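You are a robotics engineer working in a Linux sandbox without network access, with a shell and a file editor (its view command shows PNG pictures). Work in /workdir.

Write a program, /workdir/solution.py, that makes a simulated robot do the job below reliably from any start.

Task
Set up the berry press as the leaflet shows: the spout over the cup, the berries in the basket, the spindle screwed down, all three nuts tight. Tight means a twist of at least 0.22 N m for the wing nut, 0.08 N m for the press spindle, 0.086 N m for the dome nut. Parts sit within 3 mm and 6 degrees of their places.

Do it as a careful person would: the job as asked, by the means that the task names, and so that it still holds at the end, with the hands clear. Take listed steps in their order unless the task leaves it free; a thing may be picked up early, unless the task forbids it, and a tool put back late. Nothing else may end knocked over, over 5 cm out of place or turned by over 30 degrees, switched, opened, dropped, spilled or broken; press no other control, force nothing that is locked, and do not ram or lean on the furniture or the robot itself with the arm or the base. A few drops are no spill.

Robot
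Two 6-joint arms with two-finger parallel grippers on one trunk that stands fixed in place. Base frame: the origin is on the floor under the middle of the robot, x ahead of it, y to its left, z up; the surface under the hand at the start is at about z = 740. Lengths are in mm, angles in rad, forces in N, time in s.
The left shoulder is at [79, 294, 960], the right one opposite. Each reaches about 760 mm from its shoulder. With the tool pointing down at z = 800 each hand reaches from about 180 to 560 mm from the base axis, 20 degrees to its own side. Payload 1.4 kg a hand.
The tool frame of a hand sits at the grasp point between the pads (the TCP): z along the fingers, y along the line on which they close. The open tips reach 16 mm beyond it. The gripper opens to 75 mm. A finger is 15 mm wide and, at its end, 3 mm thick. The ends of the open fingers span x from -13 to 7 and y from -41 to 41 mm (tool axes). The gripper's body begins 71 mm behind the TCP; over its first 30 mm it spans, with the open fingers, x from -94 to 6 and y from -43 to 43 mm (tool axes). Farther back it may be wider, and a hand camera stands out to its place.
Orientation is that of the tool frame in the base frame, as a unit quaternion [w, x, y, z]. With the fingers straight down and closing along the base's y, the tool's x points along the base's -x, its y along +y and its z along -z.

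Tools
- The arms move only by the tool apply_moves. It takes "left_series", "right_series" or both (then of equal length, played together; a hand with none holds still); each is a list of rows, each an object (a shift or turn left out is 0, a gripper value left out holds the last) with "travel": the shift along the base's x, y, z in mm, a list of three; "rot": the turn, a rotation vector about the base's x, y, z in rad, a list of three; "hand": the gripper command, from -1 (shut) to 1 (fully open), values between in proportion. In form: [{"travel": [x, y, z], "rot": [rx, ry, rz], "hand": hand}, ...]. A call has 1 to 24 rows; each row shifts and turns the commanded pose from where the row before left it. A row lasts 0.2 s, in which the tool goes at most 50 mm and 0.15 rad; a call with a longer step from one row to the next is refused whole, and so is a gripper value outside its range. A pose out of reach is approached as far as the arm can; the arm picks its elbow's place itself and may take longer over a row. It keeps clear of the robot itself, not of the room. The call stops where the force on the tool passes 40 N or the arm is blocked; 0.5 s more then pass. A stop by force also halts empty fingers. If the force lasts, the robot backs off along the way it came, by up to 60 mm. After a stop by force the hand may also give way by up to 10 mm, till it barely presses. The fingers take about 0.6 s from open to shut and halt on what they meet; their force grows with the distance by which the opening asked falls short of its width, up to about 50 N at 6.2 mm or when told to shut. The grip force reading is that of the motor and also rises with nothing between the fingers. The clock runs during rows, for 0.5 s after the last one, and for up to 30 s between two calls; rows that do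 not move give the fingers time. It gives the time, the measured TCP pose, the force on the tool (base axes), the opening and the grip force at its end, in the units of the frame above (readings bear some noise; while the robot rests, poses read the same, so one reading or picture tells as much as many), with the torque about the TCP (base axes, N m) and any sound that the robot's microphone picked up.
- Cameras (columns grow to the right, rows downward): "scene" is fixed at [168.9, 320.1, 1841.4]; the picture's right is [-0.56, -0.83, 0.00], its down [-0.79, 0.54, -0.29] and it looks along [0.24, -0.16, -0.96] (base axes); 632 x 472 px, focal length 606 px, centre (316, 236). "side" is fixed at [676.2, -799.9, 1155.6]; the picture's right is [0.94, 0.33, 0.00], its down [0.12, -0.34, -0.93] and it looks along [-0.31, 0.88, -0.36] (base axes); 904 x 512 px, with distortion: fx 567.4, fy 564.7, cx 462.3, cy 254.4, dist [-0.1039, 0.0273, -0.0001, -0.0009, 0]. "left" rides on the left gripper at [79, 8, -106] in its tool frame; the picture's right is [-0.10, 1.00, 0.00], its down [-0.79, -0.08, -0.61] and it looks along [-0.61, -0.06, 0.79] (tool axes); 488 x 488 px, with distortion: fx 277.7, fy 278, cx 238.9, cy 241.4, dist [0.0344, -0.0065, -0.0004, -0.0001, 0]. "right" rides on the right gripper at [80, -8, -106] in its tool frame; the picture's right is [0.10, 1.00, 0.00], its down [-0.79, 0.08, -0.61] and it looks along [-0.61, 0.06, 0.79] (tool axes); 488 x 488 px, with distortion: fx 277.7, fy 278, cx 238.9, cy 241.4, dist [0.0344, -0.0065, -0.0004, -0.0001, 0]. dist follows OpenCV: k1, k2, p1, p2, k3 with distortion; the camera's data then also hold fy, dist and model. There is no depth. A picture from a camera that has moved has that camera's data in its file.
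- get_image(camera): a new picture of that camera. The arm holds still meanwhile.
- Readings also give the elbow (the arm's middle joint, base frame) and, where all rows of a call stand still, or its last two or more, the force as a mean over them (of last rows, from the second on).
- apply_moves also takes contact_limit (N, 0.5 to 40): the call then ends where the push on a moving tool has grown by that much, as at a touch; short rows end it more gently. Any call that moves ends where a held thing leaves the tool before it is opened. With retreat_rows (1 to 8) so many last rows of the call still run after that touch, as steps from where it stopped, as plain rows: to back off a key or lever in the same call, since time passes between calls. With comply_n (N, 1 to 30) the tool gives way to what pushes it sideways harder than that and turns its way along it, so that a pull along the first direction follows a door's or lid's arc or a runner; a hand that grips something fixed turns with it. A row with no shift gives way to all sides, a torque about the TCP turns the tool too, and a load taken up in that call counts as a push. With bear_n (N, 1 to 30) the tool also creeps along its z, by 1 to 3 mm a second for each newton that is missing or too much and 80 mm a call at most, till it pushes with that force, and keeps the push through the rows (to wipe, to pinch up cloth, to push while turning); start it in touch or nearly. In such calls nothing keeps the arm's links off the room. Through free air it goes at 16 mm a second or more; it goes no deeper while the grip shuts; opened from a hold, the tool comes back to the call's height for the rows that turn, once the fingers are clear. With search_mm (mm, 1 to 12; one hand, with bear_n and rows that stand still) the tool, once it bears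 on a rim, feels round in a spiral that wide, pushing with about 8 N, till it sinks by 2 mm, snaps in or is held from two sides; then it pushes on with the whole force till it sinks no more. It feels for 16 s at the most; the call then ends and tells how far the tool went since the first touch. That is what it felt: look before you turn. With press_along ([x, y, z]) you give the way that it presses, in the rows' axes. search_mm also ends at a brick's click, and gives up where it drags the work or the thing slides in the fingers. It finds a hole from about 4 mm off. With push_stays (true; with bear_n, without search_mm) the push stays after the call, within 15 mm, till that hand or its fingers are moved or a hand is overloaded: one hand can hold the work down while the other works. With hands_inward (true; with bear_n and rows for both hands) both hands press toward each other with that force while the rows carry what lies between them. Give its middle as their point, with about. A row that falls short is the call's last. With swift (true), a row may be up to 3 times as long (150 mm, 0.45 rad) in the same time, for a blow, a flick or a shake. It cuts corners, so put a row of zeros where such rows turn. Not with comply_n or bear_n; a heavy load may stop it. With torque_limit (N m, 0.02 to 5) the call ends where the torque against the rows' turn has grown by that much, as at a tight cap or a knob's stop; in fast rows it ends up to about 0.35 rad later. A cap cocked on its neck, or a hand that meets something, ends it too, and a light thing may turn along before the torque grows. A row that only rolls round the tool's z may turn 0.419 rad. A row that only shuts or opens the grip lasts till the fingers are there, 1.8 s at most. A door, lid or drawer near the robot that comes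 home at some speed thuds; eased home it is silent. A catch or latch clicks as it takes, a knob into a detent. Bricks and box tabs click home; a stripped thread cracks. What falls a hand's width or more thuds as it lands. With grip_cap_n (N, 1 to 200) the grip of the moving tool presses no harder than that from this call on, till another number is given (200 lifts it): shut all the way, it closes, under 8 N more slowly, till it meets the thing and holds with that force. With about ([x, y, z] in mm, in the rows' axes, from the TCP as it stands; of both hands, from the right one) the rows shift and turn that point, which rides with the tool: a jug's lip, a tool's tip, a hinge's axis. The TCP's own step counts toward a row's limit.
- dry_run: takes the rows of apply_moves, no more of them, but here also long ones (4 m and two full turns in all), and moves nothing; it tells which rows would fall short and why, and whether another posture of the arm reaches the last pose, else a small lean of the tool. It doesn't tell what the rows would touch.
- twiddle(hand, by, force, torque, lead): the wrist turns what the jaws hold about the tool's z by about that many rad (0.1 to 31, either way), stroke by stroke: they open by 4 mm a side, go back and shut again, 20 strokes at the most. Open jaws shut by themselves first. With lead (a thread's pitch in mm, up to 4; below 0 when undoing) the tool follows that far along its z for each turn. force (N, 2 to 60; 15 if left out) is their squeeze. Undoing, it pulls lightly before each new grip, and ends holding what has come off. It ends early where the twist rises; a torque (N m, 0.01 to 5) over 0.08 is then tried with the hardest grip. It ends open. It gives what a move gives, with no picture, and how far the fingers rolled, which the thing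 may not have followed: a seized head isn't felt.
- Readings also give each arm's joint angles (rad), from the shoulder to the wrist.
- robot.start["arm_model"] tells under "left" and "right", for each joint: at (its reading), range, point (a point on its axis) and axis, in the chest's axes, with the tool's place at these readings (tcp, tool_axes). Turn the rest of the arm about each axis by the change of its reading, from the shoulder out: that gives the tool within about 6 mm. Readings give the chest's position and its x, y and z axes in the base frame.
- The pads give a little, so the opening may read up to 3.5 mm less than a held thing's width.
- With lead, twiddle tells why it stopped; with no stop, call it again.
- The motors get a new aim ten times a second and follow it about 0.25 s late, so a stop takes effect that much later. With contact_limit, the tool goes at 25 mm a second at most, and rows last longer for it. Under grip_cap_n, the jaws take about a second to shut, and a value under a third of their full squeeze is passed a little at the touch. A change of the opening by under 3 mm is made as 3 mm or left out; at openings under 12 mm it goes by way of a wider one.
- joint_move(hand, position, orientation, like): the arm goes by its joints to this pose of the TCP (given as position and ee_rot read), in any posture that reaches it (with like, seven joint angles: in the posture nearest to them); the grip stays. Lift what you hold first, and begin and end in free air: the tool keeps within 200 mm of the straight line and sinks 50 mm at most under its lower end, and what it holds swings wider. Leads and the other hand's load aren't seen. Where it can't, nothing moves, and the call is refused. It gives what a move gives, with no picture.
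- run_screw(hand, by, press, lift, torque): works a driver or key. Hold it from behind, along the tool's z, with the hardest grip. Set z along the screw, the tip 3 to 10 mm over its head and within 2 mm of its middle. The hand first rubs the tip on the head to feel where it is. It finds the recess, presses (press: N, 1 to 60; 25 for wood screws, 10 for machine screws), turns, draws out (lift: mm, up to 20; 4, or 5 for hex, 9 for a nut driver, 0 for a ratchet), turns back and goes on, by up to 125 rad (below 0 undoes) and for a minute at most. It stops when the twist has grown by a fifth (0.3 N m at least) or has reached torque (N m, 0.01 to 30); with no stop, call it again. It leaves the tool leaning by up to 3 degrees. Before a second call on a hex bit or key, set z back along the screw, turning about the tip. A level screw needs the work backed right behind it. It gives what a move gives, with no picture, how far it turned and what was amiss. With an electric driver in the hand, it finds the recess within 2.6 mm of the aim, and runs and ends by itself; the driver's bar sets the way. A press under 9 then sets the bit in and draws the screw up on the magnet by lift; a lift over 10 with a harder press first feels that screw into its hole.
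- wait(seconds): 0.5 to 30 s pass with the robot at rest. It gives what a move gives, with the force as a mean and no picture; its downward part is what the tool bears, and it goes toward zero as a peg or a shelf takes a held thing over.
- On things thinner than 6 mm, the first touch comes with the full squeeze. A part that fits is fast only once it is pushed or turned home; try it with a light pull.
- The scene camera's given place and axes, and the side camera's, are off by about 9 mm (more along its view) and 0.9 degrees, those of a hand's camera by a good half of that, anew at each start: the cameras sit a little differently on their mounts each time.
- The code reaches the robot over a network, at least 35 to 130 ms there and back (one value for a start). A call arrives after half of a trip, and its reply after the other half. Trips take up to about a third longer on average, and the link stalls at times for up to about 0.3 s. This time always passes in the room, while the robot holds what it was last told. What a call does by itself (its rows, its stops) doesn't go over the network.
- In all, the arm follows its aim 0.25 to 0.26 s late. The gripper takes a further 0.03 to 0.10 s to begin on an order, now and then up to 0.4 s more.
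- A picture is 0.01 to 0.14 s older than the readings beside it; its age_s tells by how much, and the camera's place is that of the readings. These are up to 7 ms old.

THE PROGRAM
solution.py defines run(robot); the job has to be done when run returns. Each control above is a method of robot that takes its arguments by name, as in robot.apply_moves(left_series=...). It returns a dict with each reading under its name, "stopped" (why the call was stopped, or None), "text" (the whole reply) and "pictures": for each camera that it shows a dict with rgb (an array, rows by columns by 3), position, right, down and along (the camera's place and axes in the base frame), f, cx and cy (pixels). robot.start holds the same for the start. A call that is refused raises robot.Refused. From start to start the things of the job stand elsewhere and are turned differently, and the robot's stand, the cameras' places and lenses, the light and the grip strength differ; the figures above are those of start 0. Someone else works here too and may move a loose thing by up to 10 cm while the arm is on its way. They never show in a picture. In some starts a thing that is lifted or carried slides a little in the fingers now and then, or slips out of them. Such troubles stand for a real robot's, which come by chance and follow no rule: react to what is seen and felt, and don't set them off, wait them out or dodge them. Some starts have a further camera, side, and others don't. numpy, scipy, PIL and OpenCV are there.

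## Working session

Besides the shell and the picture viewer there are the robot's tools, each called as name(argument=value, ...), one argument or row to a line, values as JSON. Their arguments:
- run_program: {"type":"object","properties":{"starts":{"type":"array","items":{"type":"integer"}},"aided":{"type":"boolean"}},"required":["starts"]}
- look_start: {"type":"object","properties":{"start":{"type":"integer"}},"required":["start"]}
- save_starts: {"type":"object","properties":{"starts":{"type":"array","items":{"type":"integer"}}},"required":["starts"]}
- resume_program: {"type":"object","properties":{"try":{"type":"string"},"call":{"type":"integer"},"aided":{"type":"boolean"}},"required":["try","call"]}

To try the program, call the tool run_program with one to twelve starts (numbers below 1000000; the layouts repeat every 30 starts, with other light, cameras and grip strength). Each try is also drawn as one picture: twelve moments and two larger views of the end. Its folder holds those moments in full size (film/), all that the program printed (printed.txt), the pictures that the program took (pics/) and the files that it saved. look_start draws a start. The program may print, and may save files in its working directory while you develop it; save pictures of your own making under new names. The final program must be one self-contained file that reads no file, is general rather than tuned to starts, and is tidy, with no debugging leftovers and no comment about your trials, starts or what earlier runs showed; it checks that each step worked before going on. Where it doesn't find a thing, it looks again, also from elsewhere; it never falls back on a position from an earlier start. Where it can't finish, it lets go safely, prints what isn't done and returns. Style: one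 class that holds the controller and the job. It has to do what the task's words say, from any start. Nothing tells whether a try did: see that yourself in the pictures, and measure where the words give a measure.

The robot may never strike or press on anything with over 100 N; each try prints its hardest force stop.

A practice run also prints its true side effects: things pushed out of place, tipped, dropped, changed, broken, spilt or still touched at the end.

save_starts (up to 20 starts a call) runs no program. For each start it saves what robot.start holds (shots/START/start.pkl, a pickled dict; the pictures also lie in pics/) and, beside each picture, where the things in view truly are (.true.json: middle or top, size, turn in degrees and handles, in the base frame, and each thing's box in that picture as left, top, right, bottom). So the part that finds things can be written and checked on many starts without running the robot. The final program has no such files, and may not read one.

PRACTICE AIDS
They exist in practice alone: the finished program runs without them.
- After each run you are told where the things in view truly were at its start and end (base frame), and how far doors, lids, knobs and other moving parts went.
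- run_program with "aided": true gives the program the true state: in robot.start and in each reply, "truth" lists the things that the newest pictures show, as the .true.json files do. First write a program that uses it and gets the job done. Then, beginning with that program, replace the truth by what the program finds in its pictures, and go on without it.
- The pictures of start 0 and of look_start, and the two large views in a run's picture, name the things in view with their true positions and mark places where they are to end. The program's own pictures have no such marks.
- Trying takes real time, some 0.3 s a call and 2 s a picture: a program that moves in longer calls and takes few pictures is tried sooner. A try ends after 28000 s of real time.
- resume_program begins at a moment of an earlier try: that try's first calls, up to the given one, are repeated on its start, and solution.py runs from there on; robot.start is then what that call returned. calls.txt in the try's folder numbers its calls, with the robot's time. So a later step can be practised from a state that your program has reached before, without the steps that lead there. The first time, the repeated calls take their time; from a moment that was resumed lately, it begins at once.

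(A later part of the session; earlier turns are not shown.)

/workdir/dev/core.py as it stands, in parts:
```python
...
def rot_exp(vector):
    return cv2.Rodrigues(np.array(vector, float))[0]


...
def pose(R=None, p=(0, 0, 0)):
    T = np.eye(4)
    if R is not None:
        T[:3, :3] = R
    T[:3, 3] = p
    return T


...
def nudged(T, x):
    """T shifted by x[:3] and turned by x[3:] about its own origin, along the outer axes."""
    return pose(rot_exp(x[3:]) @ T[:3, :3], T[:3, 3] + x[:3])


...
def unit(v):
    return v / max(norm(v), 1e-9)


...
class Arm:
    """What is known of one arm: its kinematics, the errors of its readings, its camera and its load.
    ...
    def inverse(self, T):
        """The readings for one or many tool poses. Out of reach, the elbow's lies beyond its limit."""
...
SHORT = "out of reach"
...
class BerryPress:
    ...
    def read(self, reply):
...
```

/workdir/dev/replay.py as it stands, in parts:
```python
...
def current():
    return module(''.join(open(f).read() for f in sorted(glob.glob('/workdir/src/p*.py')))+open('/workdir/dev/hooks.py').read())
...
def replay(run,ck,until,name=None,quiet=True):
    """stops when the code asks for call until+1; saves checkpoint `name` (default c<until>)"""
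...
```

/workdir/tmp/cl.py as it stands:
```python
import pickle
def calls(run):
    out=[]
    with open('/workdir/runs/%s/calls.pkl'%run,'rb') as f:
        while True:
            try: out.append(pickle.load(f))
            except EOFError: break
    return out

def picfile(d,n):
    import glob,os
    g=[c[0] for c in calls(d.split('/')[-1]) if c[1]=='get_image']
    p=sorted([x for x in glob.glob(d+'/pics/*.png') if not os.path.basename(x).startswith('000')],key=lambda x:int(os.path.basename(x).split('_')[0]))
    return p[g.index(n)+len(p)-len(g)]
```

View /workdir/runs/049_start111/film.png

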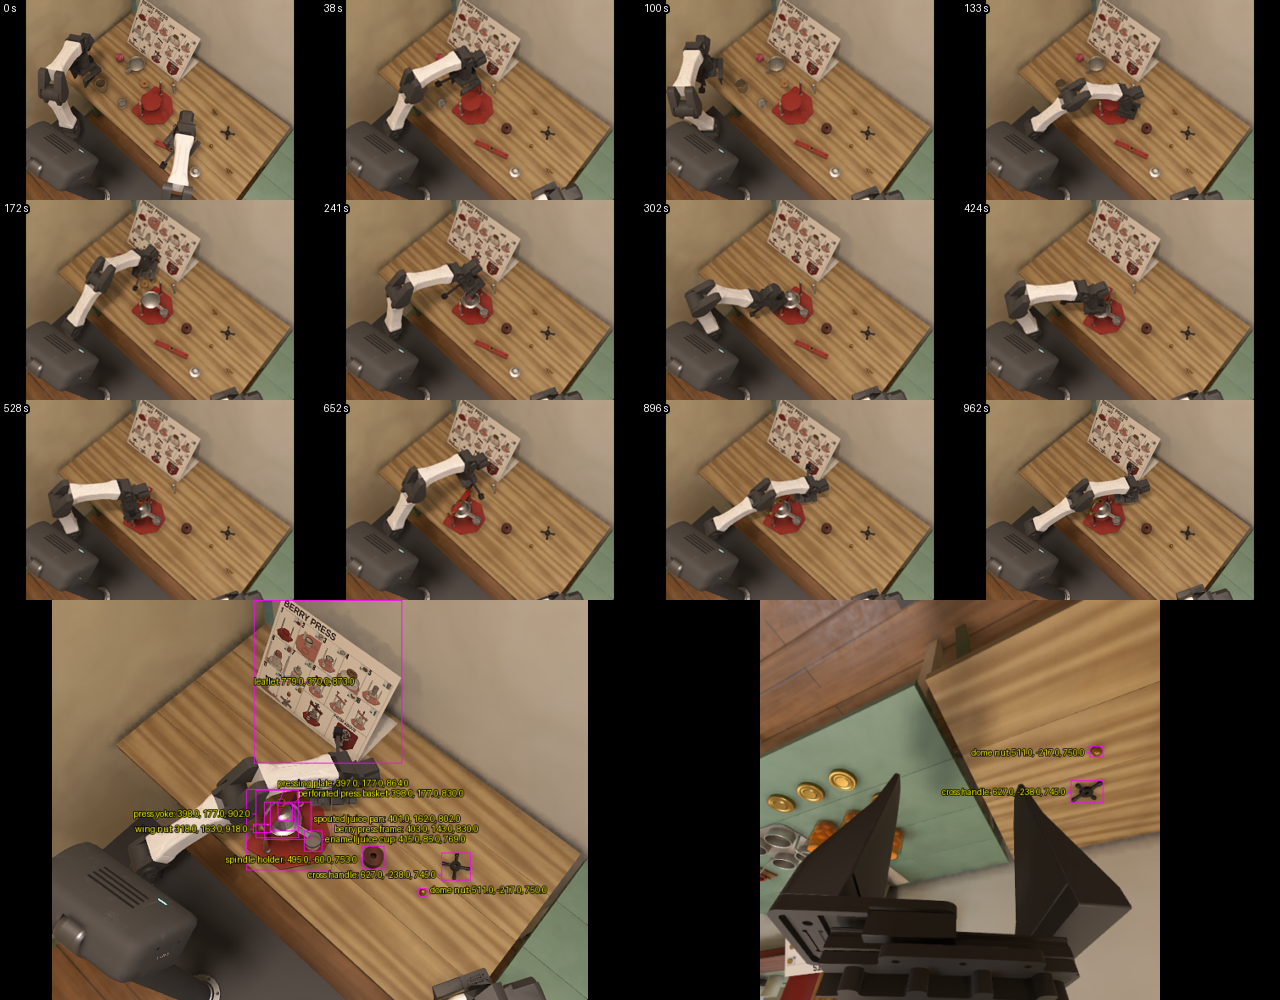

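```bash
cd /workdir && cat > tmp/t65.py <<'EOF'
exec(open('/workdir/tmp/cl.py').read())
import numpy as np,sys
np.set_printoptions(precision=2,suppress=True,linewidth=200)
run=sys.argv[1]; C={c[0]:c for c in calls(run)}
for i in range(int(sys.argv[2]),int(sys.argv[3])+1):
    _,k,kw,r=C[i]; s=[x for x in kw if x.endswith('_series')]
    side=s[0][:-7] if s else kw.get('hand') or kw.get('camera')
    if k=='get_image': print(i,k,side); continue
    tr=np.sum([row['travel'] for row in kw[s[0]]],0) if s else kw.get('position')
    print(i,k[:5],side,len(kw[s[0]]) if s else '',np.round(tr,1),'t',r.get('time_s'),r.get(side+'_position'),np.delete(r.get(side+'_joint angles'),2),'gap',r.get(side+'_finger_gap'),r.get(side+'_contact_force'),r.get(side+'_moment'),(r.get('stopped') or '')[:70])
EOF
python3 tmp/t65.py 049_start111 115 130; python3 tmp/t65.py 049_start111 417 462; grep -n CAL runs/049_start111/out.txt
```

```text
115 apply left 18 [-129.8 -429.6 -128.1] t 246.0 [336.9, -259.3, 833.6] [ 1.1   1.05  0.97  0.39  1.52 -0.01] gap 37.9 [-0.6, -0.9, -0.2] [0.05, 0.03, -0.01] 
116 joint left  [ 336.2 -257.6  821.8] t 246.8 [336.5, -259.0, 831.6] [ 1.1   1.05  0.97  0.39  1.52 -0.01] gap 37.9 [-0.6, 1.4, -0.1] [0.02, 0.01, 0.02] 
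117 get_image left
118 apply left 11 [ -6.2  -0.9 -45.5] t 249.8 [332.8, -263.3, 796.5] [ 1.1   1.08  1.07  0.22  1.49 -0.05] gap 37.9 [-0.5, 1.0, 2.2] [0.07, 0.08, 0.04] 
119 apply left 2 [ 4.1 -7.3 40.4] t 251.3 [332.6, -261.7, 799.0] [ 1.1   1.08  1.07  0.24  1.49 -0.05] gap 37.9 [-0.4, 0.4, 0.0] [0.01, 0.02, -0.01] stopped in row 2 (left hand): the arm was blocked; the commanded pose 
120 joint left  [ 332.6 -261.7  799. ] t 252.1 [332.4, -261.9, 799.0] [ 1.1   1.08  1.07  0.24  1.49 -0.05] gap 37.9 [0.5, -1.5, 0.3] [0.01, 0.03, -0.01] 
121 apply left 2 [-0.2 -0.2  0. ] t 253.2 [332.1, -261.9, 798.9] [ 1.1   1.08  1.07  0.24  1.49 -0.05] gap 53.9 [-0.2, 0.1, 1.9] [-0.02, 0.01, 0.01] 
122 apply left 5 [ 0.6 -1.7 41.2] t 254.8 [331.8, -260.9, 825.9] [ 1.1   1.03  1.04  0.31  1.49 -0.05] gap 53.9 [-0.5, 1.4, -1.3] [-0.06, 0.0, -0.03] 
123 joint right  [ 234.6 -395.7  993.3] t 255.5 [234.6, -395.7, 993.3] [-0.52 -0.14  1.9   1.35  1.55  0.02] gap 74.6 [-0.5, 0.6, -0.3] [0.0, 0.02, -0.02] 
124 apply right 2 [0. 0. 0.] t 256.5 [234.6, -395.7, 993.3] [-0.52 -0.14  1.9   1.35  1.55  0.02] gap 74.6 [0.3, 0.6, 0.0] [-0.02, -0.01, 0.04] 
125 apply right 5 [ 0.7 -0.4 30.2] t 258.1 [234.8, -395.4, 1021.5] [-0.52 -0.12  1.77  1.47  1.55  0.02] gap 74.6 [-1.8, 1.4, -3.7] [-0.04, -0.05, -0.02] 
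126 apply left 6 [  1.8  10.1 -12. ] t 260.5 [334.0, -255.4, 834.2] [ 1.04  1.11  0.83  0.56  1.18 -0.56] gap 37.9 [0.3, -0.2, -0.2] [0.06, 0.03, 0.03] 
127 get_image left
128 apply left 11 [  2.8  -4.8 -52. ] t 263.6 [338.3, -263.7, 795.4] [ 1.04  1.2   0.82  0.48  1.15 -0.61] gap 37.9 [-0.6, -1.5, 2.1] [0.07, 0.05, 0.02] 
129 apply left 2 [ 0.8 -5.4 19.3] t 264.8 [337.4, -264.5, 797.3] [ 1.04  1.19  0.82  0.47  1.15 -0.61] gap 20.6 [2.3, -3.5, 0.3] [0.03, 0.08, 0.01] 
130 apply left 4 [ 1.3 -5.3 41.9] t 266.1 [336.1, -261.9, 817.3] [ 1.04  1.16  0.81  0.53  1.15 -0.61] gap 20.6 [-0.5, 1.7, -3.2] [-0.05, -0.03, 0.0] 
417 get_image left
418 apply left 13 [ 160.9  -38.4 -168.1] t 797.8 [635.6, 145.3, 817.8] [0.37 1.19 0.7  0.84 2.2  1.13] gap 49.7 [-9.3, 3.7, 0.7] [-0.06, -0.05, 0.02] 
419 get_image left
420 apply left 9 [13.1  5.4  0.3] t 801.0 [644.5, 149.1, 835.3] [0.36 1.23 0.56 0.93 2.2  1.12] gap 49.7 [-3.3, 1.8, -0.8] [0.05, 0.03, -0.01] stopped in row 7 (left hand): the arm was blocked; the commanded pose 
421 joint left  [644.5 149.1 835.3] t 801.7 [643.1, 149.6, 827.7] [0.36 1.24 0.56 0.92 2.2  1.12] gap 49.7 [0.6, -0.1, 0.6] [0.02, -0.02, 0.0] 
422 apply left 2 [ -6.3  -7.1 -10.3] t 802.7 [635.2, 147.0, 812.5] [0.37 1.22 0.67 0.86 2.2  1.13] gap 49.7 [9.6, -2.8, 0.4] [-0.01, 0.05, -0.01] 
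423 joint left  [635.2 147.  812.5] t 803.5 [642.9, 144.6, 824.6] [0.37 1.21 0.65 0.85 2.2  1.13] gap 49.7 [4.8, -1.9, 1.3] [-0.01, -0.01, -0.02] 
424 apply left 2 [ 7.7 -2.4 12.1] t 804.6 [644.1, 145.1, 827.7] [0.37 1.21 0.64 0.85 2.2  1.13] gap 65.8 [4.2, -2.0, 0.9] [0.02, 0.02, -0.04] 
425 apply left 5 [-1.2  1.4 26.1] t 806.2 [640.8, 146.9, 853.3] [0.37 1.19 0.56 0.96 2.2  1.13] gap 65.8 [-7.4, 2.9, -0.1] [0.02, -0.03, 0.02] 
426 joint right  [ 236.3 -396.7  993.4] t 807.0 [236.3, -396.7, 993.4] [-0.53 -0.13  1.89  1.35  1.54  0.01] gap 32.8 [-0.2, -0.1, 0.1] [-0.02, 0.0, -0.02] 
427 apply right 2 [0. 0. 0.] t 808.1 [236.3, -396.7, 993.4] [-0.53 -0.13  1.89  1.35  1.54  0.01] gap 48.7 [0.5, 0.0, -0.6] [-0.01, -0.07, 0.01] 
428 apply right 5 [ 0.7 -0.4 30.2] t 809.7 [236.4, -396.9, 1022.1] [-0.53 -0.12  1.76  1.47  1.54  0.01] gap 48.7 [-1.7, 1.6, -1.4] [-0.02, -0.03, -0.05] 
429 apply left 19 [  7.8   9.3 -17.1] t 816.0 [652.5, 152.4, 841.0] [0.23 1.19 0.59 0.79 1.54 0.04] gap 33.7 [-9.3, 1.2, -1.0] [-0.02, -0.16, 0.03] 
430 get_image left
431 joint left  [652.5 152.4 841. ] t 817.9 [651.3, 152.8, 833.7] [0.23 1.21 0.58 0.79 1.54 0.03] gap 33.7 [3.9, -1.7, 0.0] [0.04, 0.01, 0.02] 
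432 apply left 2 [-1.2  0.4 -7.3] t 819.0 [650.1, 153.1, 833.9] [0.23 1.2  0.59 0.79 1.54 0.03] gap 49.7 [-3.1, 0.9, -0.6] [-0.01, -0.01, -0.01] 
433 apply left 5 [-3.9  0.9 22.9] t 820.5 [641.7, 159.0, 818.8] [0.23 1.22 0.59 0.82 1.54 0.02] gap 49.7 [3.9, -1.4, -1.5] [0.02, 0.06, 0.0] stopped in row 5 (left hand): the force on the tool passed its limit a
434 joint left  [641.7 159.  818.8] t 821.3 [639.7, 159.7, 812.5] [0.23 1.23 0.59 0.82 1.54 0.02] gap 49.7 [6.0, -1.7, -0.8] [0.02, 0.05, 0.01] 
435 apply left 2 [-2.   0.7 -6.3] t 822.5 [641.7, 159.0, 819.7] [0.23 1.22 0.59 0.82 1.54 0.02] gap 65.8 [-6.9, 2.0, -0.2] [0.01, -0.03, -0.02] 
436 apply left 5 [-0.8 -0.1 30.1] t 823.8 [630.1, 163.1, 803.0] [0.23 1.24 0.6  0.85 1.54 0.01] gap 65.8 [5.2, -0.5, -0.9] [0.01, 0.05, -0.01] stopped in row 4 (left hand): the force on the tool passed its limit a
437 joint left  [630.1 163.1 803. ] t 824.5 [628.1, 163.8, 797.3] [0.23 1.25 0.6  0.86 1.54 0.01] gap 65.8 [7.8, -2.5, 0.5] [0.0, 0.07, 0.03] 
438 apply left 2 [-2.   0.7 -5.7] t 825.7 [625.4, 164.6, 794.4] [0.23 1.24 0.63 0.85 1.54 0.01] gap 74.6 [-6.5, 1.1, -0.7] [0.0, -0.02, 0.01] 
439 apply left 5 [-1.5  0.5 37.7] t 827.5 [608.3, 169.0, 800.2] [0.23 1.24 0.6  0.95 1.54 0.  ] gap 74.6 [-5.6, 1.3, -1.2] [0.0, 0.01, 0.02] stopped in row 5 (left hand): the force on the tool passed its limit a
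440 joint left  [608.3 169.  800.2] t 828.2 [605.0, 169.9, 789.4] [0.23 1.26 0.59 0.96 1.54 0.  ] gap 74.6 [9.0, -2.6, -2.1] [0.03, 0.06, 0.03] 
441 apply left 2 [ -3.3   0.9 -10.8] t 829.2 [604.5, 168.9, 789.1] [0.23 1.25 0.6  0.95 1.54 0.  ] gap 74.6 [-8.0, 1.2, 0.1] [-0.06, -0.14, -0.03] 
442 apply left 5 [ 0.7 -1.3 39.9] t 830.7 [590.3, 172.3, 787.6] [0.23 1.25 0.61 1.   1.54 0.  ] gap 74.6 [0.5, -1.0, -1.0] [0.0, 0.06, 0.01] stopped in row 5 (left hand): the force on the tool passed its limit a
443 joint left  [590.3 172.3 787.6] t 831.6 [591.7, 172.5, 784.5] [ 0.23  1.26  0.6   1.    1.54 -0.01] gap 74.6 [0.0, -0.1, -0.9] [-0.02, -0.04, -0.08] 
444 apply left 2 [ 1.4  0.2 -3.1] t 832.6 [586.9, 173.6, 775.9] [ 0.23  1.27  0.62  1.    1.54 -0.01] gap 74.6 [-0.4, 0.1, -1.0] [-0.03, 0.02, -0.01] 
445 apply left 5 [-3.2  0.7 31.3] t 834.2 [575.7, 179.1, 801.2] [ 0.22  1.23  0.6   1.1   1.55 -0.02] gap 74.6 [-13.0, 2.6, -3.6] [0.01, 0.0, -0.05] 
446 joint right  [ 236.9 -397.2 1022.5] t 834.9 [236.9, -397.2, 1022.5] [-0.53 -0.12  1.76  1.47  1.54  0.01] gap 48.7 [-0.2, -0.3, 0.2] [0.04, 0.03, 0.01] 
447 apply right 2 [0. 0. 0.] t 836.1 [236.9, -397.1, 1022.5] [-0.53 -0.12  1.76  1.47  1.54  0.01] gap 64.7 [0.5, 0.0, -0.2] [0.0, 0.01, -0.01] 
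448 apply right 4 [ 5.9 -3.4 21.2] t 837.5 [241.4, -399.9, 1042.1] [-0.53 -0.1   1.66  1.53  1.54  0.01] gap 64.7 [-2.1, 1.9, -4.0] [0.01, -0.04, -0.01] 
449 apply right 6 [ -3.9   4.6 -50.5] t 839.4 [239.0, -398.0, 994.6] [-0.53 -0.13  1.88  1.35  1.54  0.01] gap 64.7 [0.9, -1.6, 0.7] [0.0, 0.04, 0.03] 
450 apply left 24 [-107.3  211.2  246.1] t 845.6 [483.1, 384.5, 1058.2] [-0.2   0.39  1.07  1.19  1.53 -0.1 ] gap 74.6 [4.7, 1.7, 3.1] [-0.02, 0.01, -0.06] 
451 apply left 21 [-251.4   89.9  -61.6] t 850.4 [230.5, 475.5, 1000.5] [-0.83 -0.13  1.85  1.21  1.52 -0.01] gap 74.6 [0.4, 0.7, 1.8] [-0.01, 0.05, 0.03] 
452 get_image scene
453 apply left 21 [ 322.9 -339.2  -70.5] t 865.4 [551.6, 135.9, 919.8] [ 0.29  0.79  0.98  0.99  1.29 -0.7 ] gap 74.6 [5.9, -2.1, 1.6] [0.0, 0.03, 0.02] 
454 get_image left
455 apply left 20 [  92.1   21.4 -121.2] t 880.2 [603.4, 173.2, 794.5] [ 0.41  1.43  0.33  1.37  1.94 -1.91] gap 47.8 [-29.9, 12.6, 2.3] [-0.14, -0.4, -0.02] stopped in row 20 (left hand): the arm was blocked; the commanded pose
456 joint left  [603.4 173.2 794.5] t 881.1 [587.9, 179.6, 771.2] [ 0.41  1.52  0.25  1.46  1.94 -1.91] gap 47.8 [-1.5, -0.5, -0.5] [0.0, 0.01, 0.04] 
457 apply left 3 [ 44.6 -20.6  30. ] t 882.0 [609.4, 170.4, 769.6] [ 0.41  1.57  0.15  1.4   1.94 -1.91] gap 47.8 [14.3, -7.8, 1.7] [0.05, -0.03, 0.02] 
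458 joint left  [609.4 170.4 769.6] t 883.0 [602.8, 171.7, 758.1] [ 0.41  1.6   0.13  1.42  1.93 -1.91] gap 47.8 [-4.2, 2.3, -1.4] [0.01, 0.07, 0.01] 
459 joint left  [602.8 171.7 758.1] t 883.9 [593.1, 175.1, 741.8] [ 0.41  1.62  0.15  1.42  1.93 -1.91] gap 47.8 [-2.8, 2.7, -2.7] [0.0, 0.05, 0.04] 
460 apply left 2 [-18.7   7.3 -26.8] t 885.5 [587.7, 176.7, 738.5] [ 0.41  1.7  -0.    1.51  1.93 -1.91] gap 63.7 [-1.3, 1.1, 1.3] [-0.08, -0.01, 0.02] stopped in row 2 (left hand): the arm was blocked; the commanded pose 
461 apply left 1 [0. 0. 0.] t 886.8 [589.6, 176.1, 740.6] [ 0.41  1.7   0.    1.5   1.93 -1.91] gap 63.7 [-2.7, 1.2, -0.1] [-0.04, 0.01, 0.01] stopped in row 1 (left hand): the arm was blocked; the commanded pose 
462 apply left 5 [ 2.3 -1.  39.8] t 888.1 [590.1, 175.7, 742.4] [ 0.41  1.69 -0.    1.5   1.93 -1.91] gap 63.7 [-5.3, 2.2, -1.1] [-0.01, 0.0, 0.02] stopped in row 2 (left hand): the arm was blocked; the commanded pose 
26:CAL [-0.12  0.02  0.82  5.28  2.85  0.79  0.47  0.15  0.31 -0.17] [449.04 188.09   0.04]
31:CAL [ 4.38 -0.36 -0.45 -1.27  2.56  0.91  0.55 -0.08 -0.03 -0.01] [451.55 192.24   0.06]
81:   RECAL [-0.16 -1.96 -1.47 -0.14 -0.21 -0.01]
```

```bash
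cd /workdir && cat > tmp/t66.py <<'EOF'
exec(open('/workdir/dev/replay.py').read())
M=current(); globals().update({k:v for k,v in M.items() if k[0]!='_'})
def P(p,q):
    w,*v=unit(np.array(q,float)); return pose(rot_exp(2*np.arctan2(norm(v),w)*unit(np.array(v))),p)
rows=[];stops=[]
for d in sorted(glob.glob('/workdir/runs/04[89]_*')):
    cmd={}; prev={}
    for n,k,kw,r in calls(d.split('/')[-1]):
        if k=='get_image': continue
        s=[x for x in kw if x.endswith('_series')]; side=s[0][:-7] if s else kw['hand']; arm=Arm(side,None) if side not in globals() else globals()[side]; globals()[side]=arm
        meas=P(r[side+'_position'],r[side+'_ee_rot']); qm=np.delete(r[side+'_joint angles'],2)
        if k=='joint_move': cmd[side]=P(kw['position'],kw['orientation']); prev[side]=qm; continue
        if side not in cmd: continue
        qs=[]; T=cmd[side]
        for row in kw[s[0]]:
            T=nudged(T,np.array(row['travel']+row['rot'])); qs.append(arm.inverse(T))
        qs=np.array(qs); st=r.get('stopped')
        if st and 'torque' not in st and 'left the' not in st: stops.append((d[-12:],n,st[:75],'q3 plan min %.2f end %.2f meas %.2f'%(qs[:,2].min(),qs[-1,2],qm[2]),len(qs),np.round(np.sum([x['travel'] for x in kw[s[0]]],0))))
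        if st or SHORT in r['text']: cmd[side]=meas
        else: cmd[side]=T; rows.append((qs[:,2].min(),qs[-1,2],qm[2],norm(r[side+'_contact_force'])))
        prev[side]=qm
rows=np.array(rows)
for lo,hi in ((0,.4),(.4,.45),(.45,.5),(.5,.55),(.55,.6),(.6,.7),(.7,.9),(.9,3)):
    m=(rows[:,1]>=lo)&(rows[:,1]<hi)
    if m.any(): e=rows[m,2]-rows[m,1]; print(lo,hi,m.sum(),'err mean %.3f min %.3f max %.3f'%(e.mean(),e.min(),e.max()),'force %.0f %.0f'%(rows[m,3].mean(),rows[m,3].max()))
for s in stops[:22]+stops[-2:]: print(*s)
EOF
python3 tmp/t66.py
```

```text
0 0.4 15 err mean -0.130 min -0.338 max 0.070 force 5 8
0.4 0.45 9 err mean -0.058 min -0.385 max 0.094 force 6 8
0.45 0.5 7 err mean -0.009 min -0.063 max 0.072 force 9 26
0.5 0.55 18 err mean 0.014 min -0.039 max 0.068 force 6 14
0.55 0.6 28 err mean 0.008 min -0.038 max 0.046 force 5 11
0.6 0.7 61 err mean 0.013 min -0.023 max 0.043 force 6 13
0.7 0.9 356 err mean 0.002 min -0.039 max 0.051 force 5 14
0.9 3 6602 err mean 0.000 min -0.046 max 0.121 force 4 35
049_start111 119 stopped in row 2 (left hand): the arm was blocked; the commanded pose is no q3 plan min 1.06 end 1.06 meas 1.07 2 [ 4. -7. 40.]
049_start111 420 stopped in row 7 (left hand): the arm was blocked; the commanded pose is no q3 plan min 0.39 end 0.39 meas 0.56 9 [13.  5.  0.]
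049_start111 433 stopped in row 5 (left hand): the force on the tool passed its limit at 40  q3 plan min 0.41 end 0.41 meas 0.59 5 [-4.  1. 23.]
049_start111 436 stopped in row 4 (left hand): the force on the tool passed its limit at 40  q3 plan min 0.44 end 0.44 meas 0.60 5 [-1. -0. 30.]
049_start111 439 stopped in row 5 (left hand): the force on the tool passed its limit at 40  q3 plan min 0.51 end 0.51 meas 0.60 5 [-2.  1. 38.]
049_start111 442 stopped in row 5 (left hand): the force on the tool passed its limit at 40  q3 plan min 0.48 end 0.48 meas 0.61 5 [ 1. -1. 40.]
049_start111 455 stopped in row 20 (left hand): the arm was blocked; the commanded pose is n q3 plan min 0.55 end 0.55 meas 0.33 20 [  92.   21. -121.]
049_start111 460 stopped in row 2 (left hand): the arm was blocked; the commanded pose is no q3 plan min 0.38 end 0.38 meas -0.00 2 [-19.   7. -27.]
049_start111 461 stopped in row 1 (left hand): the arm was blocked; the commanded pose is no q3 plan min 0.49 end 0.49 meas 0.00 1 [0. 0. 0.]
049_start111 462 stopped in row 2 (left hand): the arm was blocked; the commanded pose is no q3 plan min 0.46 end 0.46 meas -0.00 5 [ 2. -1. 40.]
049_start111 473 stopped in row 2 (left hand): the arm was blocked (hand on something outsid q3 plan min 0.38 end 0.38 meas 0.10 2 [-10.   5. -23.]
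049_start111 475 stopped in row 3 (left hand): the arm was blocked (hand on something outsid q3 plan min 0.38 end 0.38 meas 0.10 3 [-12.   5. -13.]
049_start111 477 stopped in row 2 (left hand): the arm was blocked; the commanded pose is no q3 plan min 0.38 end 0.38 meas 0.15 2 [ 2. -2. -6.]
049_start111 479 stopped in row 4 (left hand): the arm was blocked; the commanded pose is no q3 plan min 0.38 end 0.38 meas 0.08 4 [ 1.  0. 28.]
049_start111 481 stopped in row 2 (left hand): the arm was blocked (hand on something outsid q3 plan min 0.39 end 0.39 meas 0.11 2 [ -6.   2. -15.]
049_start111 486 stopped in row 4 (left hand): the arm was blocked; the commanded pose is no q3 plan min 0.42 end 1.01 meas 0.05 24 [-78. 187. 221.]
049_start111 495 stopped in row 5 (left hand): the arm was blocked; the commanded pose is no q3 plan min 0.41 end 1.07 meas 0.12 24 [-96. 210. 193.]
049_start111 513 stopped in row 2 (left hand): the arm was blocked; the commanded pose is no q3 plan min 0.39 end 0.39 meas 0.08 2 [-1. -0. -9.]
049_start111 514 stopped in row 1 (left hand): the arm was blocked; the commanded pose is no q3 plan min 0.41 end 0.41 meas 0.05 1 [0. 0. 0.]
049_start111 515 stopped in row 3 (left hand): the arm was blocked (hand on something outsid q3 plan min 0.38 end 0.38 meas 0.09 3 [-6.  3.  2.]
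049_start111 517 stopped in row 2 (left hand): the arm was blocked (hand on something outsid q3 plan min 0.38 end 0.38 meas 0.13 2 [ 5. -3. -3.]
049_start111 518 stopped in row 1 (left hand): the arm was blocked; the commanded pose is no q3 plan min 0.38 end 0.38 meas 0.11 1 [-6.  3. -9.]
049_start111 523 stopped in row 6 (left hand): the arm was blocked; the commanded pose is no q3 plan min 0.41 end 1.03 meas 0.07 24 [-77. 195. 223.]
049_start112 227 stopped in row 10 (right hand): the arm was blocked (hand on something outs q3 plan min 0.45 end 0.47 meas 0.50 10 [ -2.  -2. -39.]
```

```bash
cd /workdir && cat src/p9_drag.py; cat tmp/plansim.py; sed -n 312,330p runs/049_start112/out.txt | cut -c1-190; python3 tmp/t65.py 049_start112 224 240 | cut -c1-210
```

```text
    # ------------------------------------------------------------ moving the frame

    @staticmethod
    def beam_points(spots):
        """The posts and the press axis of a frame at each of these spots, as complex numbers."""
        return (spots[..., :2] @ (1, 1j))[..., None] + np.exp(1j * spots[..., 2:]) * (-POST_X, 0, POST_X)

    def overreach(self, spots):
        """How far a frame at each of these spots stands beyond where the hands can screw on it."""
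        distances = np.min([np.abs(self.beam_points(spots) - complex(*arm.base[:2])) for arm in self.arms], 0)
        return (distances - (437, 475, 437)).max(-1)

    def crowding(self, part, spots):
        """How much too near a frame at each of these spots stands to a part, or to the nearer arm's way there."""
        here = complex(*part.spot[:2])
        base = min((complex(*arm.base[:2]) for arm in self.arms), key=lambda base: abs(here - base))
        points = (self.beam_points(spots) - here) * abs(base - here) / (base - here)
        aside = np.abs(points - np.clip(points.real, 0, max(abs(base - here) - 330, 0)))
        return np.maximum(135 - np.abs(points), 75 - aside).max(-1)

    @staticmethod
    def towed(spot, post, heading, length):
        """The spots of a frame whose post at this x is drawn so far this way: it follows like a trailer."""
        hitch = np.array([post, 15.0])
        bend = wrap(spot[2] + np.arctan2(hitch[1], hitch[0]) - heading)
        yaw = spot[2] - bend + 2 * np.arctan(np.tan(bend / 2) * np.exp(-length / 170))
        x = spot[0] + post * (np.cos(spot[2]) - np.cos(yaw)) + length * np.cos(heading)
        y = spot[1] + post * (np.sin(spot[2]) - np.sin(yaw)) + length * np.sin(heading)
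        return np.where(np.abs(bend)[..., None] < 115 * DEG, np.stack([x, y, yaw], -1), np.nan)

    @staticmethod
    def post_hold(arm, point):
        return pinch(np.array([point[0], point[1], TABLE + 108]), arm.bearing(point), 40 * DEG, 9)

    def plan_pulls(self, measure):
        """The cheapest series of pulls that makes a measure of the frame's spot negative, and the parts in its way."""
        loose = [part for part in self.standing([self.frame]) if part.seat is None]
        outlines = [part.footprint(self.pose_of(part)) for part in loose]
        rims, firsts = np.vstack(outlines) @ (1, 1j), np.cumsum([0, *map(len, outlines[:-1])])
        prices = np.array([3 if self.can_take(part) else 1e3 for part in loose])
        plate, feet = np.array(BASE_PLATE), np.array([80, -80, 40j, -55j])
        headings, lengths = np.meshgrid(np.arange(0, 2 * PI, 12 * DEG), np.arange(0, 261, 20.0), indexing="ij")
        beam, best = [(0.0, self.frame.spot, np.zeros(len(loose), bool), [])], (np.inf,)
        for _ in range(3):
            options = []
            for (cost, spot, cleared, pulls), post in product(beam, (-POST_X, POST_X)):
                spots = self.towed(spot, post, headings, lengths)
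                middle, turn = spots[..., :2] @ (1, 1j), np.exp(1j * spots[..., 2])
                gaps = np.minimum.reduceat(outside(plate, planar((rims - middle[..., None]) * turn[..., None].conj())), firsts, -1)
                struck = cleared | np.logical_or.accumulate(gaps < np.minimum(gaps[:, :1] - 2, 8 + lengths[..., None] / 10), 1)
                brink = outside(self.area, planar(middle[..., None] + turn[..., None] * feet)).max(-1)
                rear = (middle[..., None] + turn[..., None] * (plate @ (1, 1j))).real.min(-1) - STAND[0]
                able = (brink < np.maximum(brink[:, :1], -2)) & (rear > np.minimum(rear[:, :1] - 1, 45))
                able[:, 0] = True
                shortfall = measure(spots)
                costs = cost + 1.5 + lengths / 80 + (struck & ~cleared) @ prices
                for arm in self.arms:
                    way = np.abs(middle + turn * post - complex(*arm.base[:2]))
                    within = np.logical_and.accumulate(able & (way > 260) & (way < 615), 1) & (lengths > 30)
                    hopes = np.where(within, costs + np.maximum(shortfall + 25, 0) / 12, np.inf)
                    for i, k in enumerate(hopes.argmin(1)):
                        pull = Pull(arm, post, headings[i, k], lengths[i, k], spots[i, :k + 1])
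                        options.append((hopes[i, k], shortfall[i, k], costs[i, k], spots[i, k], struck[i, k], pulls + [pull]))
            beam = []
            for hope, shortfall, *state in sorted(options, key=lambda option: option[0]):
                if hope > 500 or len(beam) == 25:
                    break
                if self.can_pull(state[3][-1]):
                    beam.append(state)
                    if shortfall < -8 and hope < best[0]:
                        best = hope, state[3], [part for part, hit in zip(loose, state[2]) if hit]
        if len(best) == 1:
            raise Trouble("there is no way to draw the frame")
        spot, self.frame.spot = self.frame.spot, best[1][-1].spots[-1]
        blocked = [part for part, price in zip(loose, prices) if price < 10 and not self.can_take(part)]
        self.frame.spot = spot
        return best[1], best[2] + blocked

    def can_pull(self, pull):
        """Whether the hand and the arm have room at both ends of a pull, and for the commands that run ahead of it."""
        for spot in pull.spots[[0, -1]]:
            frame = flat(*spot)
            tool = self.post_hold(pull.arm, apply(frame, (pull.post, 0, 0)))
            seated = [part for part in self.standing() if part.seat is not None]
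            extra = [(self.frame, frame)] + [(part, frame @ part.seat) for part in seated]
            balls = np.vstack([moved_balls(tool, hand_balls(40)), pull.arm.chain(pull.arm.solve(tool))[1]])
            if pull.arm.slack(tool) < 0.05 or self.clearance(balls, [self.frame, *seated], extra).min() < 4:
                return False
        return (ROBOT.distance(balls[:, :3] + 70 * rot_z(pull.heading)[:, 0]) > balls[:, 3]).all()

    def draw(self, pull):
        """Takes the frame by a post, eases its weight and draws it along."""
        arm, way, length = pull.arm, rot_z(pull.heading)[:, 0], min(pull.length, 140)
        self.visit_press(arm, shifted(self.post_hold(arm, apply(self.pose_of(self.frame), (pull.post, 0, 0))), 50 * UP), 44)
        post = apply(self.look_at_press(arm)[1], (pull.post, 0, 0))
        start = self.post_hold(arm, post)
        self.land(arm, start, self.straight(arm, arm.tool(), shifted(start, 14 * UP), 15), 4)
        self.fingers(arm, 0)
        force, done, stopped = 10 * UP, 0.0, None
        while not stopped and 9 < arm.gap < 18 and done < length - 6 and norm(force[:2]) < 24:
            goal = self.post_hold(arm, post + min(done + 15, length + 4) * way)
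            stopped = self.lean_on(arm, arm.solve(goal), force)
            miss = offset(goal, arm.tool())[:3] * (1, 1, 0)
            force = force + 0.12 * miss + 0.18 * (miss @ way) * way
            done = offset(self.post_hold(arm, post + done * way), arm.tool())[:3] @ -way + done
            dbg("   draw %.0f" % done, force, miss, self.force(arm))
        for _ in range(2):
            self.lean_on(arm, arm.q, 0)
        self.fingers(arm, 44)
        self.frame.spot = self.towed(self.frame.spot, pull.post, pull.heading, done)
        self.unsettle(self.frame, 12, 0.15)
        self.rise(arm, 50)
        self.look_at_press(arm)
        if done < 15:
            raise Trouble("the frame does not follow")

    def lean_on(self, arm, q, force):
        """Eases the commands over to those that hold the readings q with this force. Returns why it stopped, if it did."""
        return self.send(arm, np.linspace(arm.inverse(arm.command), q + arm.push(q, force), 4)[1:])

    def move_frame(self, measure):
        """Draws the frame till a measure of its spot is negative, after setting aside what lies in its way."""
        for _ in range(16):
            if measure(self.frame.spot) < 0:
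                return
            pulls, in_way = self.plan_pulls(measure)
            dbg("PULLS", self.frame.spot, [(p.arm.name, p.post, round(p.heading / DEG), p.length) for p in pulls], [p.name for p in in_way])
            if in_way:
                rim = self.frame.footprint(pose()) * 1.3 @ (1, 1j)
                self.set_aside(in_way[0], [planar(pull.spots[:, :2] @ [[1], [1j]] + np.exp(1j * pull.spots[:, 2:]) * rim).reshape(-1, 2)
                                           for pull in pulls])
            else:
                self.draw(pulls[0])
        raise Trouble("the frame does not get where it is needed")
exec(open('/workdir/tmp/dry.py').read())
class Sim(BerryPress):
    def say(s,*a): s.log.append(' '.join(str(x) for x in a))
    def travel(s,arm,goal,gap=None):
        c,nar=s.route(arm,goal,max(gap or 0,arm.gap)); p,w=s.resample(arm,c,10,.1); r=s.room(arm,p,max(gap or 0,arm.gap)).min()
        if r<1 or nar: s.say('(tight %.0f)'%r)
        arm.q=arm.solve(goal); arm.gap=gap or arm.gap
    def take(s,arm,part,grip,grasp):
        s.make_way(arm); T=s.pose_of(part); s.travel(arm,shifted(T@grasp,part.lift(grip)*UP),grip.open)
        arm.q=arm.solve(shifted(T@grasp,.5*part.lift(grip)*UP)); arm.load,arm.grip,arm.load_pose,arm.gap=part,grip,inv(grasp),grip.width; part.spot=None
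        s.say(part.name+':'+arm.name[0]+'%.0f'%(np.arctan2(-(T@grasp)[2,0],-(T@grasp)[2,2])/DEG)+'L'*(grip is not part.grip)); return True
    def put_down(s,arm,T,tool):
        s.travel(arm,shifted(tool,18*UP)); p=arm.load; arm.load=None; L=T@inv(p.rest); p.spot=np.array([*L[:2,3],yaw_of(L)]); arm.q=arm.solve(shifted(tool,p.lift(arm.grip)*UP)); s.say('>')
    def draw(s,pull):
        arm=pull.arm; s.make_way(arm); s.travel(arm,shifted(s.post_hold(arm,apply(s.pose_of(s.frame),(pull.post,0,0))),50*UP),44)
        s.frame.spot=s.towed(s.frame.spot,pull.post,pull.heading,np.array(min(pull.length,140))); s.say('PULL%.0f'%min(pull.length,140))
        arm.q=arm.solve(shifted(s.post_hold(arm,apply(s.pose_of(s.frame),(pull.post,0,0))),50*UP))
    def work_in(s,arm,yaw):
        tool=s.pose_of(s.frame)@s.seat_for(arm.load)@pose(rot_z(yaw))@inv(arm.load_pose); s.travel(arm,shifted(tool,(arm.load.step.entry+11)*UP))
        tool=shifted(tool,arm.load.step.release*UP); arm.q=arm.solve(tool); g=s.room(arm,[arm.q],arm.grip.width+9,load=False)[0]
        s.say('@%.0f'%(np.arctan2(-tool[2,0],-tool[2,2])/DEG)+('(room %.0f)'%g)*bool(g<-1))
    def let_go(s,arm,spare,rise):
        arm.load=None; arm.gap+=spare; T=shifted(arm.tool(),rise*UP)
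        arm.q=arm.solve(T if arm.slack(T)>0 else shifted(arm.tool(),15*UP))
    def inspect(s,part,arm=None): return np.zeros(5)
    def screw_down(s,part):
        arm,hold,lo,hi=s.screwing_hold(part); s.say('S%s%.0f'%(arm.name[0],(hi-lo)/DEG)); part.seat=s.seat_for(part)
import builtins
dbg=lambda *a:None
def sim(st,prep=None):
    j=Sim(Fake(st)); j.log=[]
    for k,s in truth_spots(truth(st)).items(): j.parts[k].spot=s; j.parts[k].trust=9
    corners=apply(j.table,[(*c,0) for c in (TABLE_HALF-35)*list(product((-1,1),repeat=2))])
    j.area=np.vstack([corners[:,:2],*[p.footprint(j.pose_of(p)) for p in j.standing()]])
    if prep: prep(j)
    t=time.time()
    try:
        for a in j.arms: j.park(a)
        for n in STEPS:
            for a in j.arms: a.tried=[]
            j.mount(j.parts[n])
    except Trouble as e: j.say('TROUBLE',n,e)
    print(st,'%.0fs'%(time.time()-t),' '.join(j.log),flush=True)
if __name__=='__main__':
    for st in eval(sys.argv[1]): sim(st)
   askew 0.36 0.53 [-3.17 -1.65  8.92  1.7  -4.73 -0.09]
   SEAT plate [  -0.6    -0.09    1.13    0.27    0.   -149.97]
CHECKPOINT plate_done call 219 t 433.3
cpu 109
PLAN yoke right last lean 42 42 [ 0.31 -0.1   2.34  0.11  1.55 -0.12] 433.3
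   pinpoint [(7.2, array([ 6.93, -3.39, -0.01])), (4.0, array([ 3.58, -2.23, -0.01])), (-11.6, array([  1.61, -41.95,  -1.37]))]
   see 0223 yoke share 0.73 chi 1.4 [-0.35 -0.07  0.36  0.07 -0.33  0.02] 
   touch [ 2.88 -0.8  -2.36]
   !! call 227 apply_moves stopped: stopped in row 10 (right hand): the arm was blocked (hand on something outside); the commanded pose is now the measured one
Trouble: the right arm was stopped: stopped in row 10 (right hand): the arm was blocked (hand on something outside); the commanded pose is now the measured one
PLAN yoke right last lean 48 48 [ 0.3  -0.16  2.45 -0.06  1.54 -0.12] 458.6
   pinpoint [(-9.1, array([-23.89,   4.62,   0.02])), (-13.4, array([ 12.44, -26.63,  -1.24]))]
Trouble: the yoke is not where it was
   find frame 1.4 frame same [ 433.39 -207.86]
   find leaflet 5.1 leaflet same [842.59 157.96]
   find handle 1.3 handle same [ 575.58 -370.02]
   find yoke 4.3 yoke same [ 745.7  -382.76]
   find holder 0.2 holder same [ 565.1  -273.86]
   find spindle 0.6 spindle same [ 420.24 -400.98]
224 apply right 12 [  4.9  -2.9 -57.7] t 446.8 [724.3, -373.6, 767.9] [-0.07  1.4   0.56  0.39  1.77  0.12] gap 45.9 [-3.0, 0.8, 6.0] [-0.11, 0.13, -0.12] 
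225 apply right 2 [ 4.9  1.1 39.2] t 447.7 [725.9, -372.7, 785.7] [-0.07  1.38  0.54  0.43  1.77  0.12] gap 45.9 [1.6, 0.5, -0.3] [-0.01, -0.02, 0.01] 
226 joint right  [ 727.4 -373.8  789.3] t 448.5 [726.1, -372.9, 785.6] [-0.07  1.38  0.54  0.43  1.77  0.12] gap 45.9 [2.6, 0.2, -1.3] [-0.01, 0.04, 0.0] 
227 apply right 10 [ -2.   -2.3 -38.9] t 451.6 [717.2, -372.7, 754.3] [-0.07  1.45  0.5   0.45  1.77  0.12] gap 45.9 [9.3, 0.2, -0.9] [-0.05, 0.08, -0.04] stopped in row 10 (right hand): the arm was blocked (ha
228 joint left  [271.2 358.2 996.6] t 452.3 [271.2, 358.2, 996.6] [-0.28 -0.11  1.85  1.32  1.55 -0.03] gap 56.3 [-0.2, 0.0, -0.7] [0.03, 0.0, 0.03] 
229 apply left 2 [0. 0. 0.] t 453.5 [271.2, 358.1, 996.6] [-0.28 -0.11  1.85  1.32  1.55 -0.03] gap 72.5 [-0.7, 0.5, -0.2] [0.0, 0.0, -0.04] 
230 apply left 5 [ 0.3 -0.  29.8] t 455.0 [270.5, 357.6, 1026.2] [-0.28 -0.09  1.72  1.44  1.55 -0.03] gap 72.5 [-1.8, -1.0, -2.5] [0.02, -0.04, 0.03] 
231 joint right  [ 725.2 -373.   770. ] t 455.8 [724.8, -372.6, 771.5] [-0.07  1.41  0.52  0.43  1.77  0.12] gap 45.9 [-8.5, 0.8, 0.5] [-0.01, -0.05, -0.01] 
232 apply right 2 [-0.4  0.4  1.5] t 457.0 [725.0, -372.3, 770.0] [-0.07  1.42  0.51  0.43  1.77  0.12] gap 61.9 [5.6, 0.0, 0.1] [-0.02, 0.03, 0.02] 
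233 apply right 5 [ 2.6  0.1 40.9] t 458.6 [710.7, -371.4, 783.8] [-0.07  1.37  0.52  0.53  1.77  0.12] gap 61.9 [-26.3, 2.5, 0.0] [0.02, -0.02, 0.03] 
234 apply left 4 [  1.1  -2.4 -29.8] t 460.4 [274.0, 357.1, 997.1] [-0.28 -0.1   1.84  1.31  1.54 -0.04] gap 72.5 [1.9, 0.3, 0.9] [0.03, 0.05, -0.02] 
235 apply right 9 [-1.3 -3.  12.9] t 462.9 [728.7, -374.6, 824.9] [-0.07  1.19  0.83  0.21  1.79  0.11] gap 45.9 [6.1, 0.1, -0.4] [0.06, 0.06, 0.05] 
236 get_image right
237 joint left  [273.9 357.  997. ] t 464.3 [273.7, 357.3, 997.0] [-0.28 -0.1   1.84  1.31  1.54 -0.04] gap 72.5 [0.0, -0.9, 0.0] [0.01, 0.03, 0.01] 
238 apply left 2 [-0.2  0.3  0. ] t 465.8 [273.7, 357.3, 997.0] [-0.28 -0.1   1.84  1.31  1.54 -0.04] gap 75.0 [0.2, -0.2, 0.0] [0.0, -0.04, 0.03] 
239 apply left 5 [ 0.3  0.1 29.8] t 467.3 [273.2, 357.0, 1024.9] [-0.28 -0.09  1.72  1.43  1.54 -0.04] gap 75.0 [-1.6, -1.5, -0.9] [0.01, -0.02, -0.02] 
240 joint right  [ 726.3 -374.9  820.4] t 468.1 [724.9, -374.7, 817.4] [-0.07  1.19  0.85  0.2   1.79  0.11] gap 45.9 [-4.7, 0.0, 0.0] [-0.03, -0.03, 0.02] 
```

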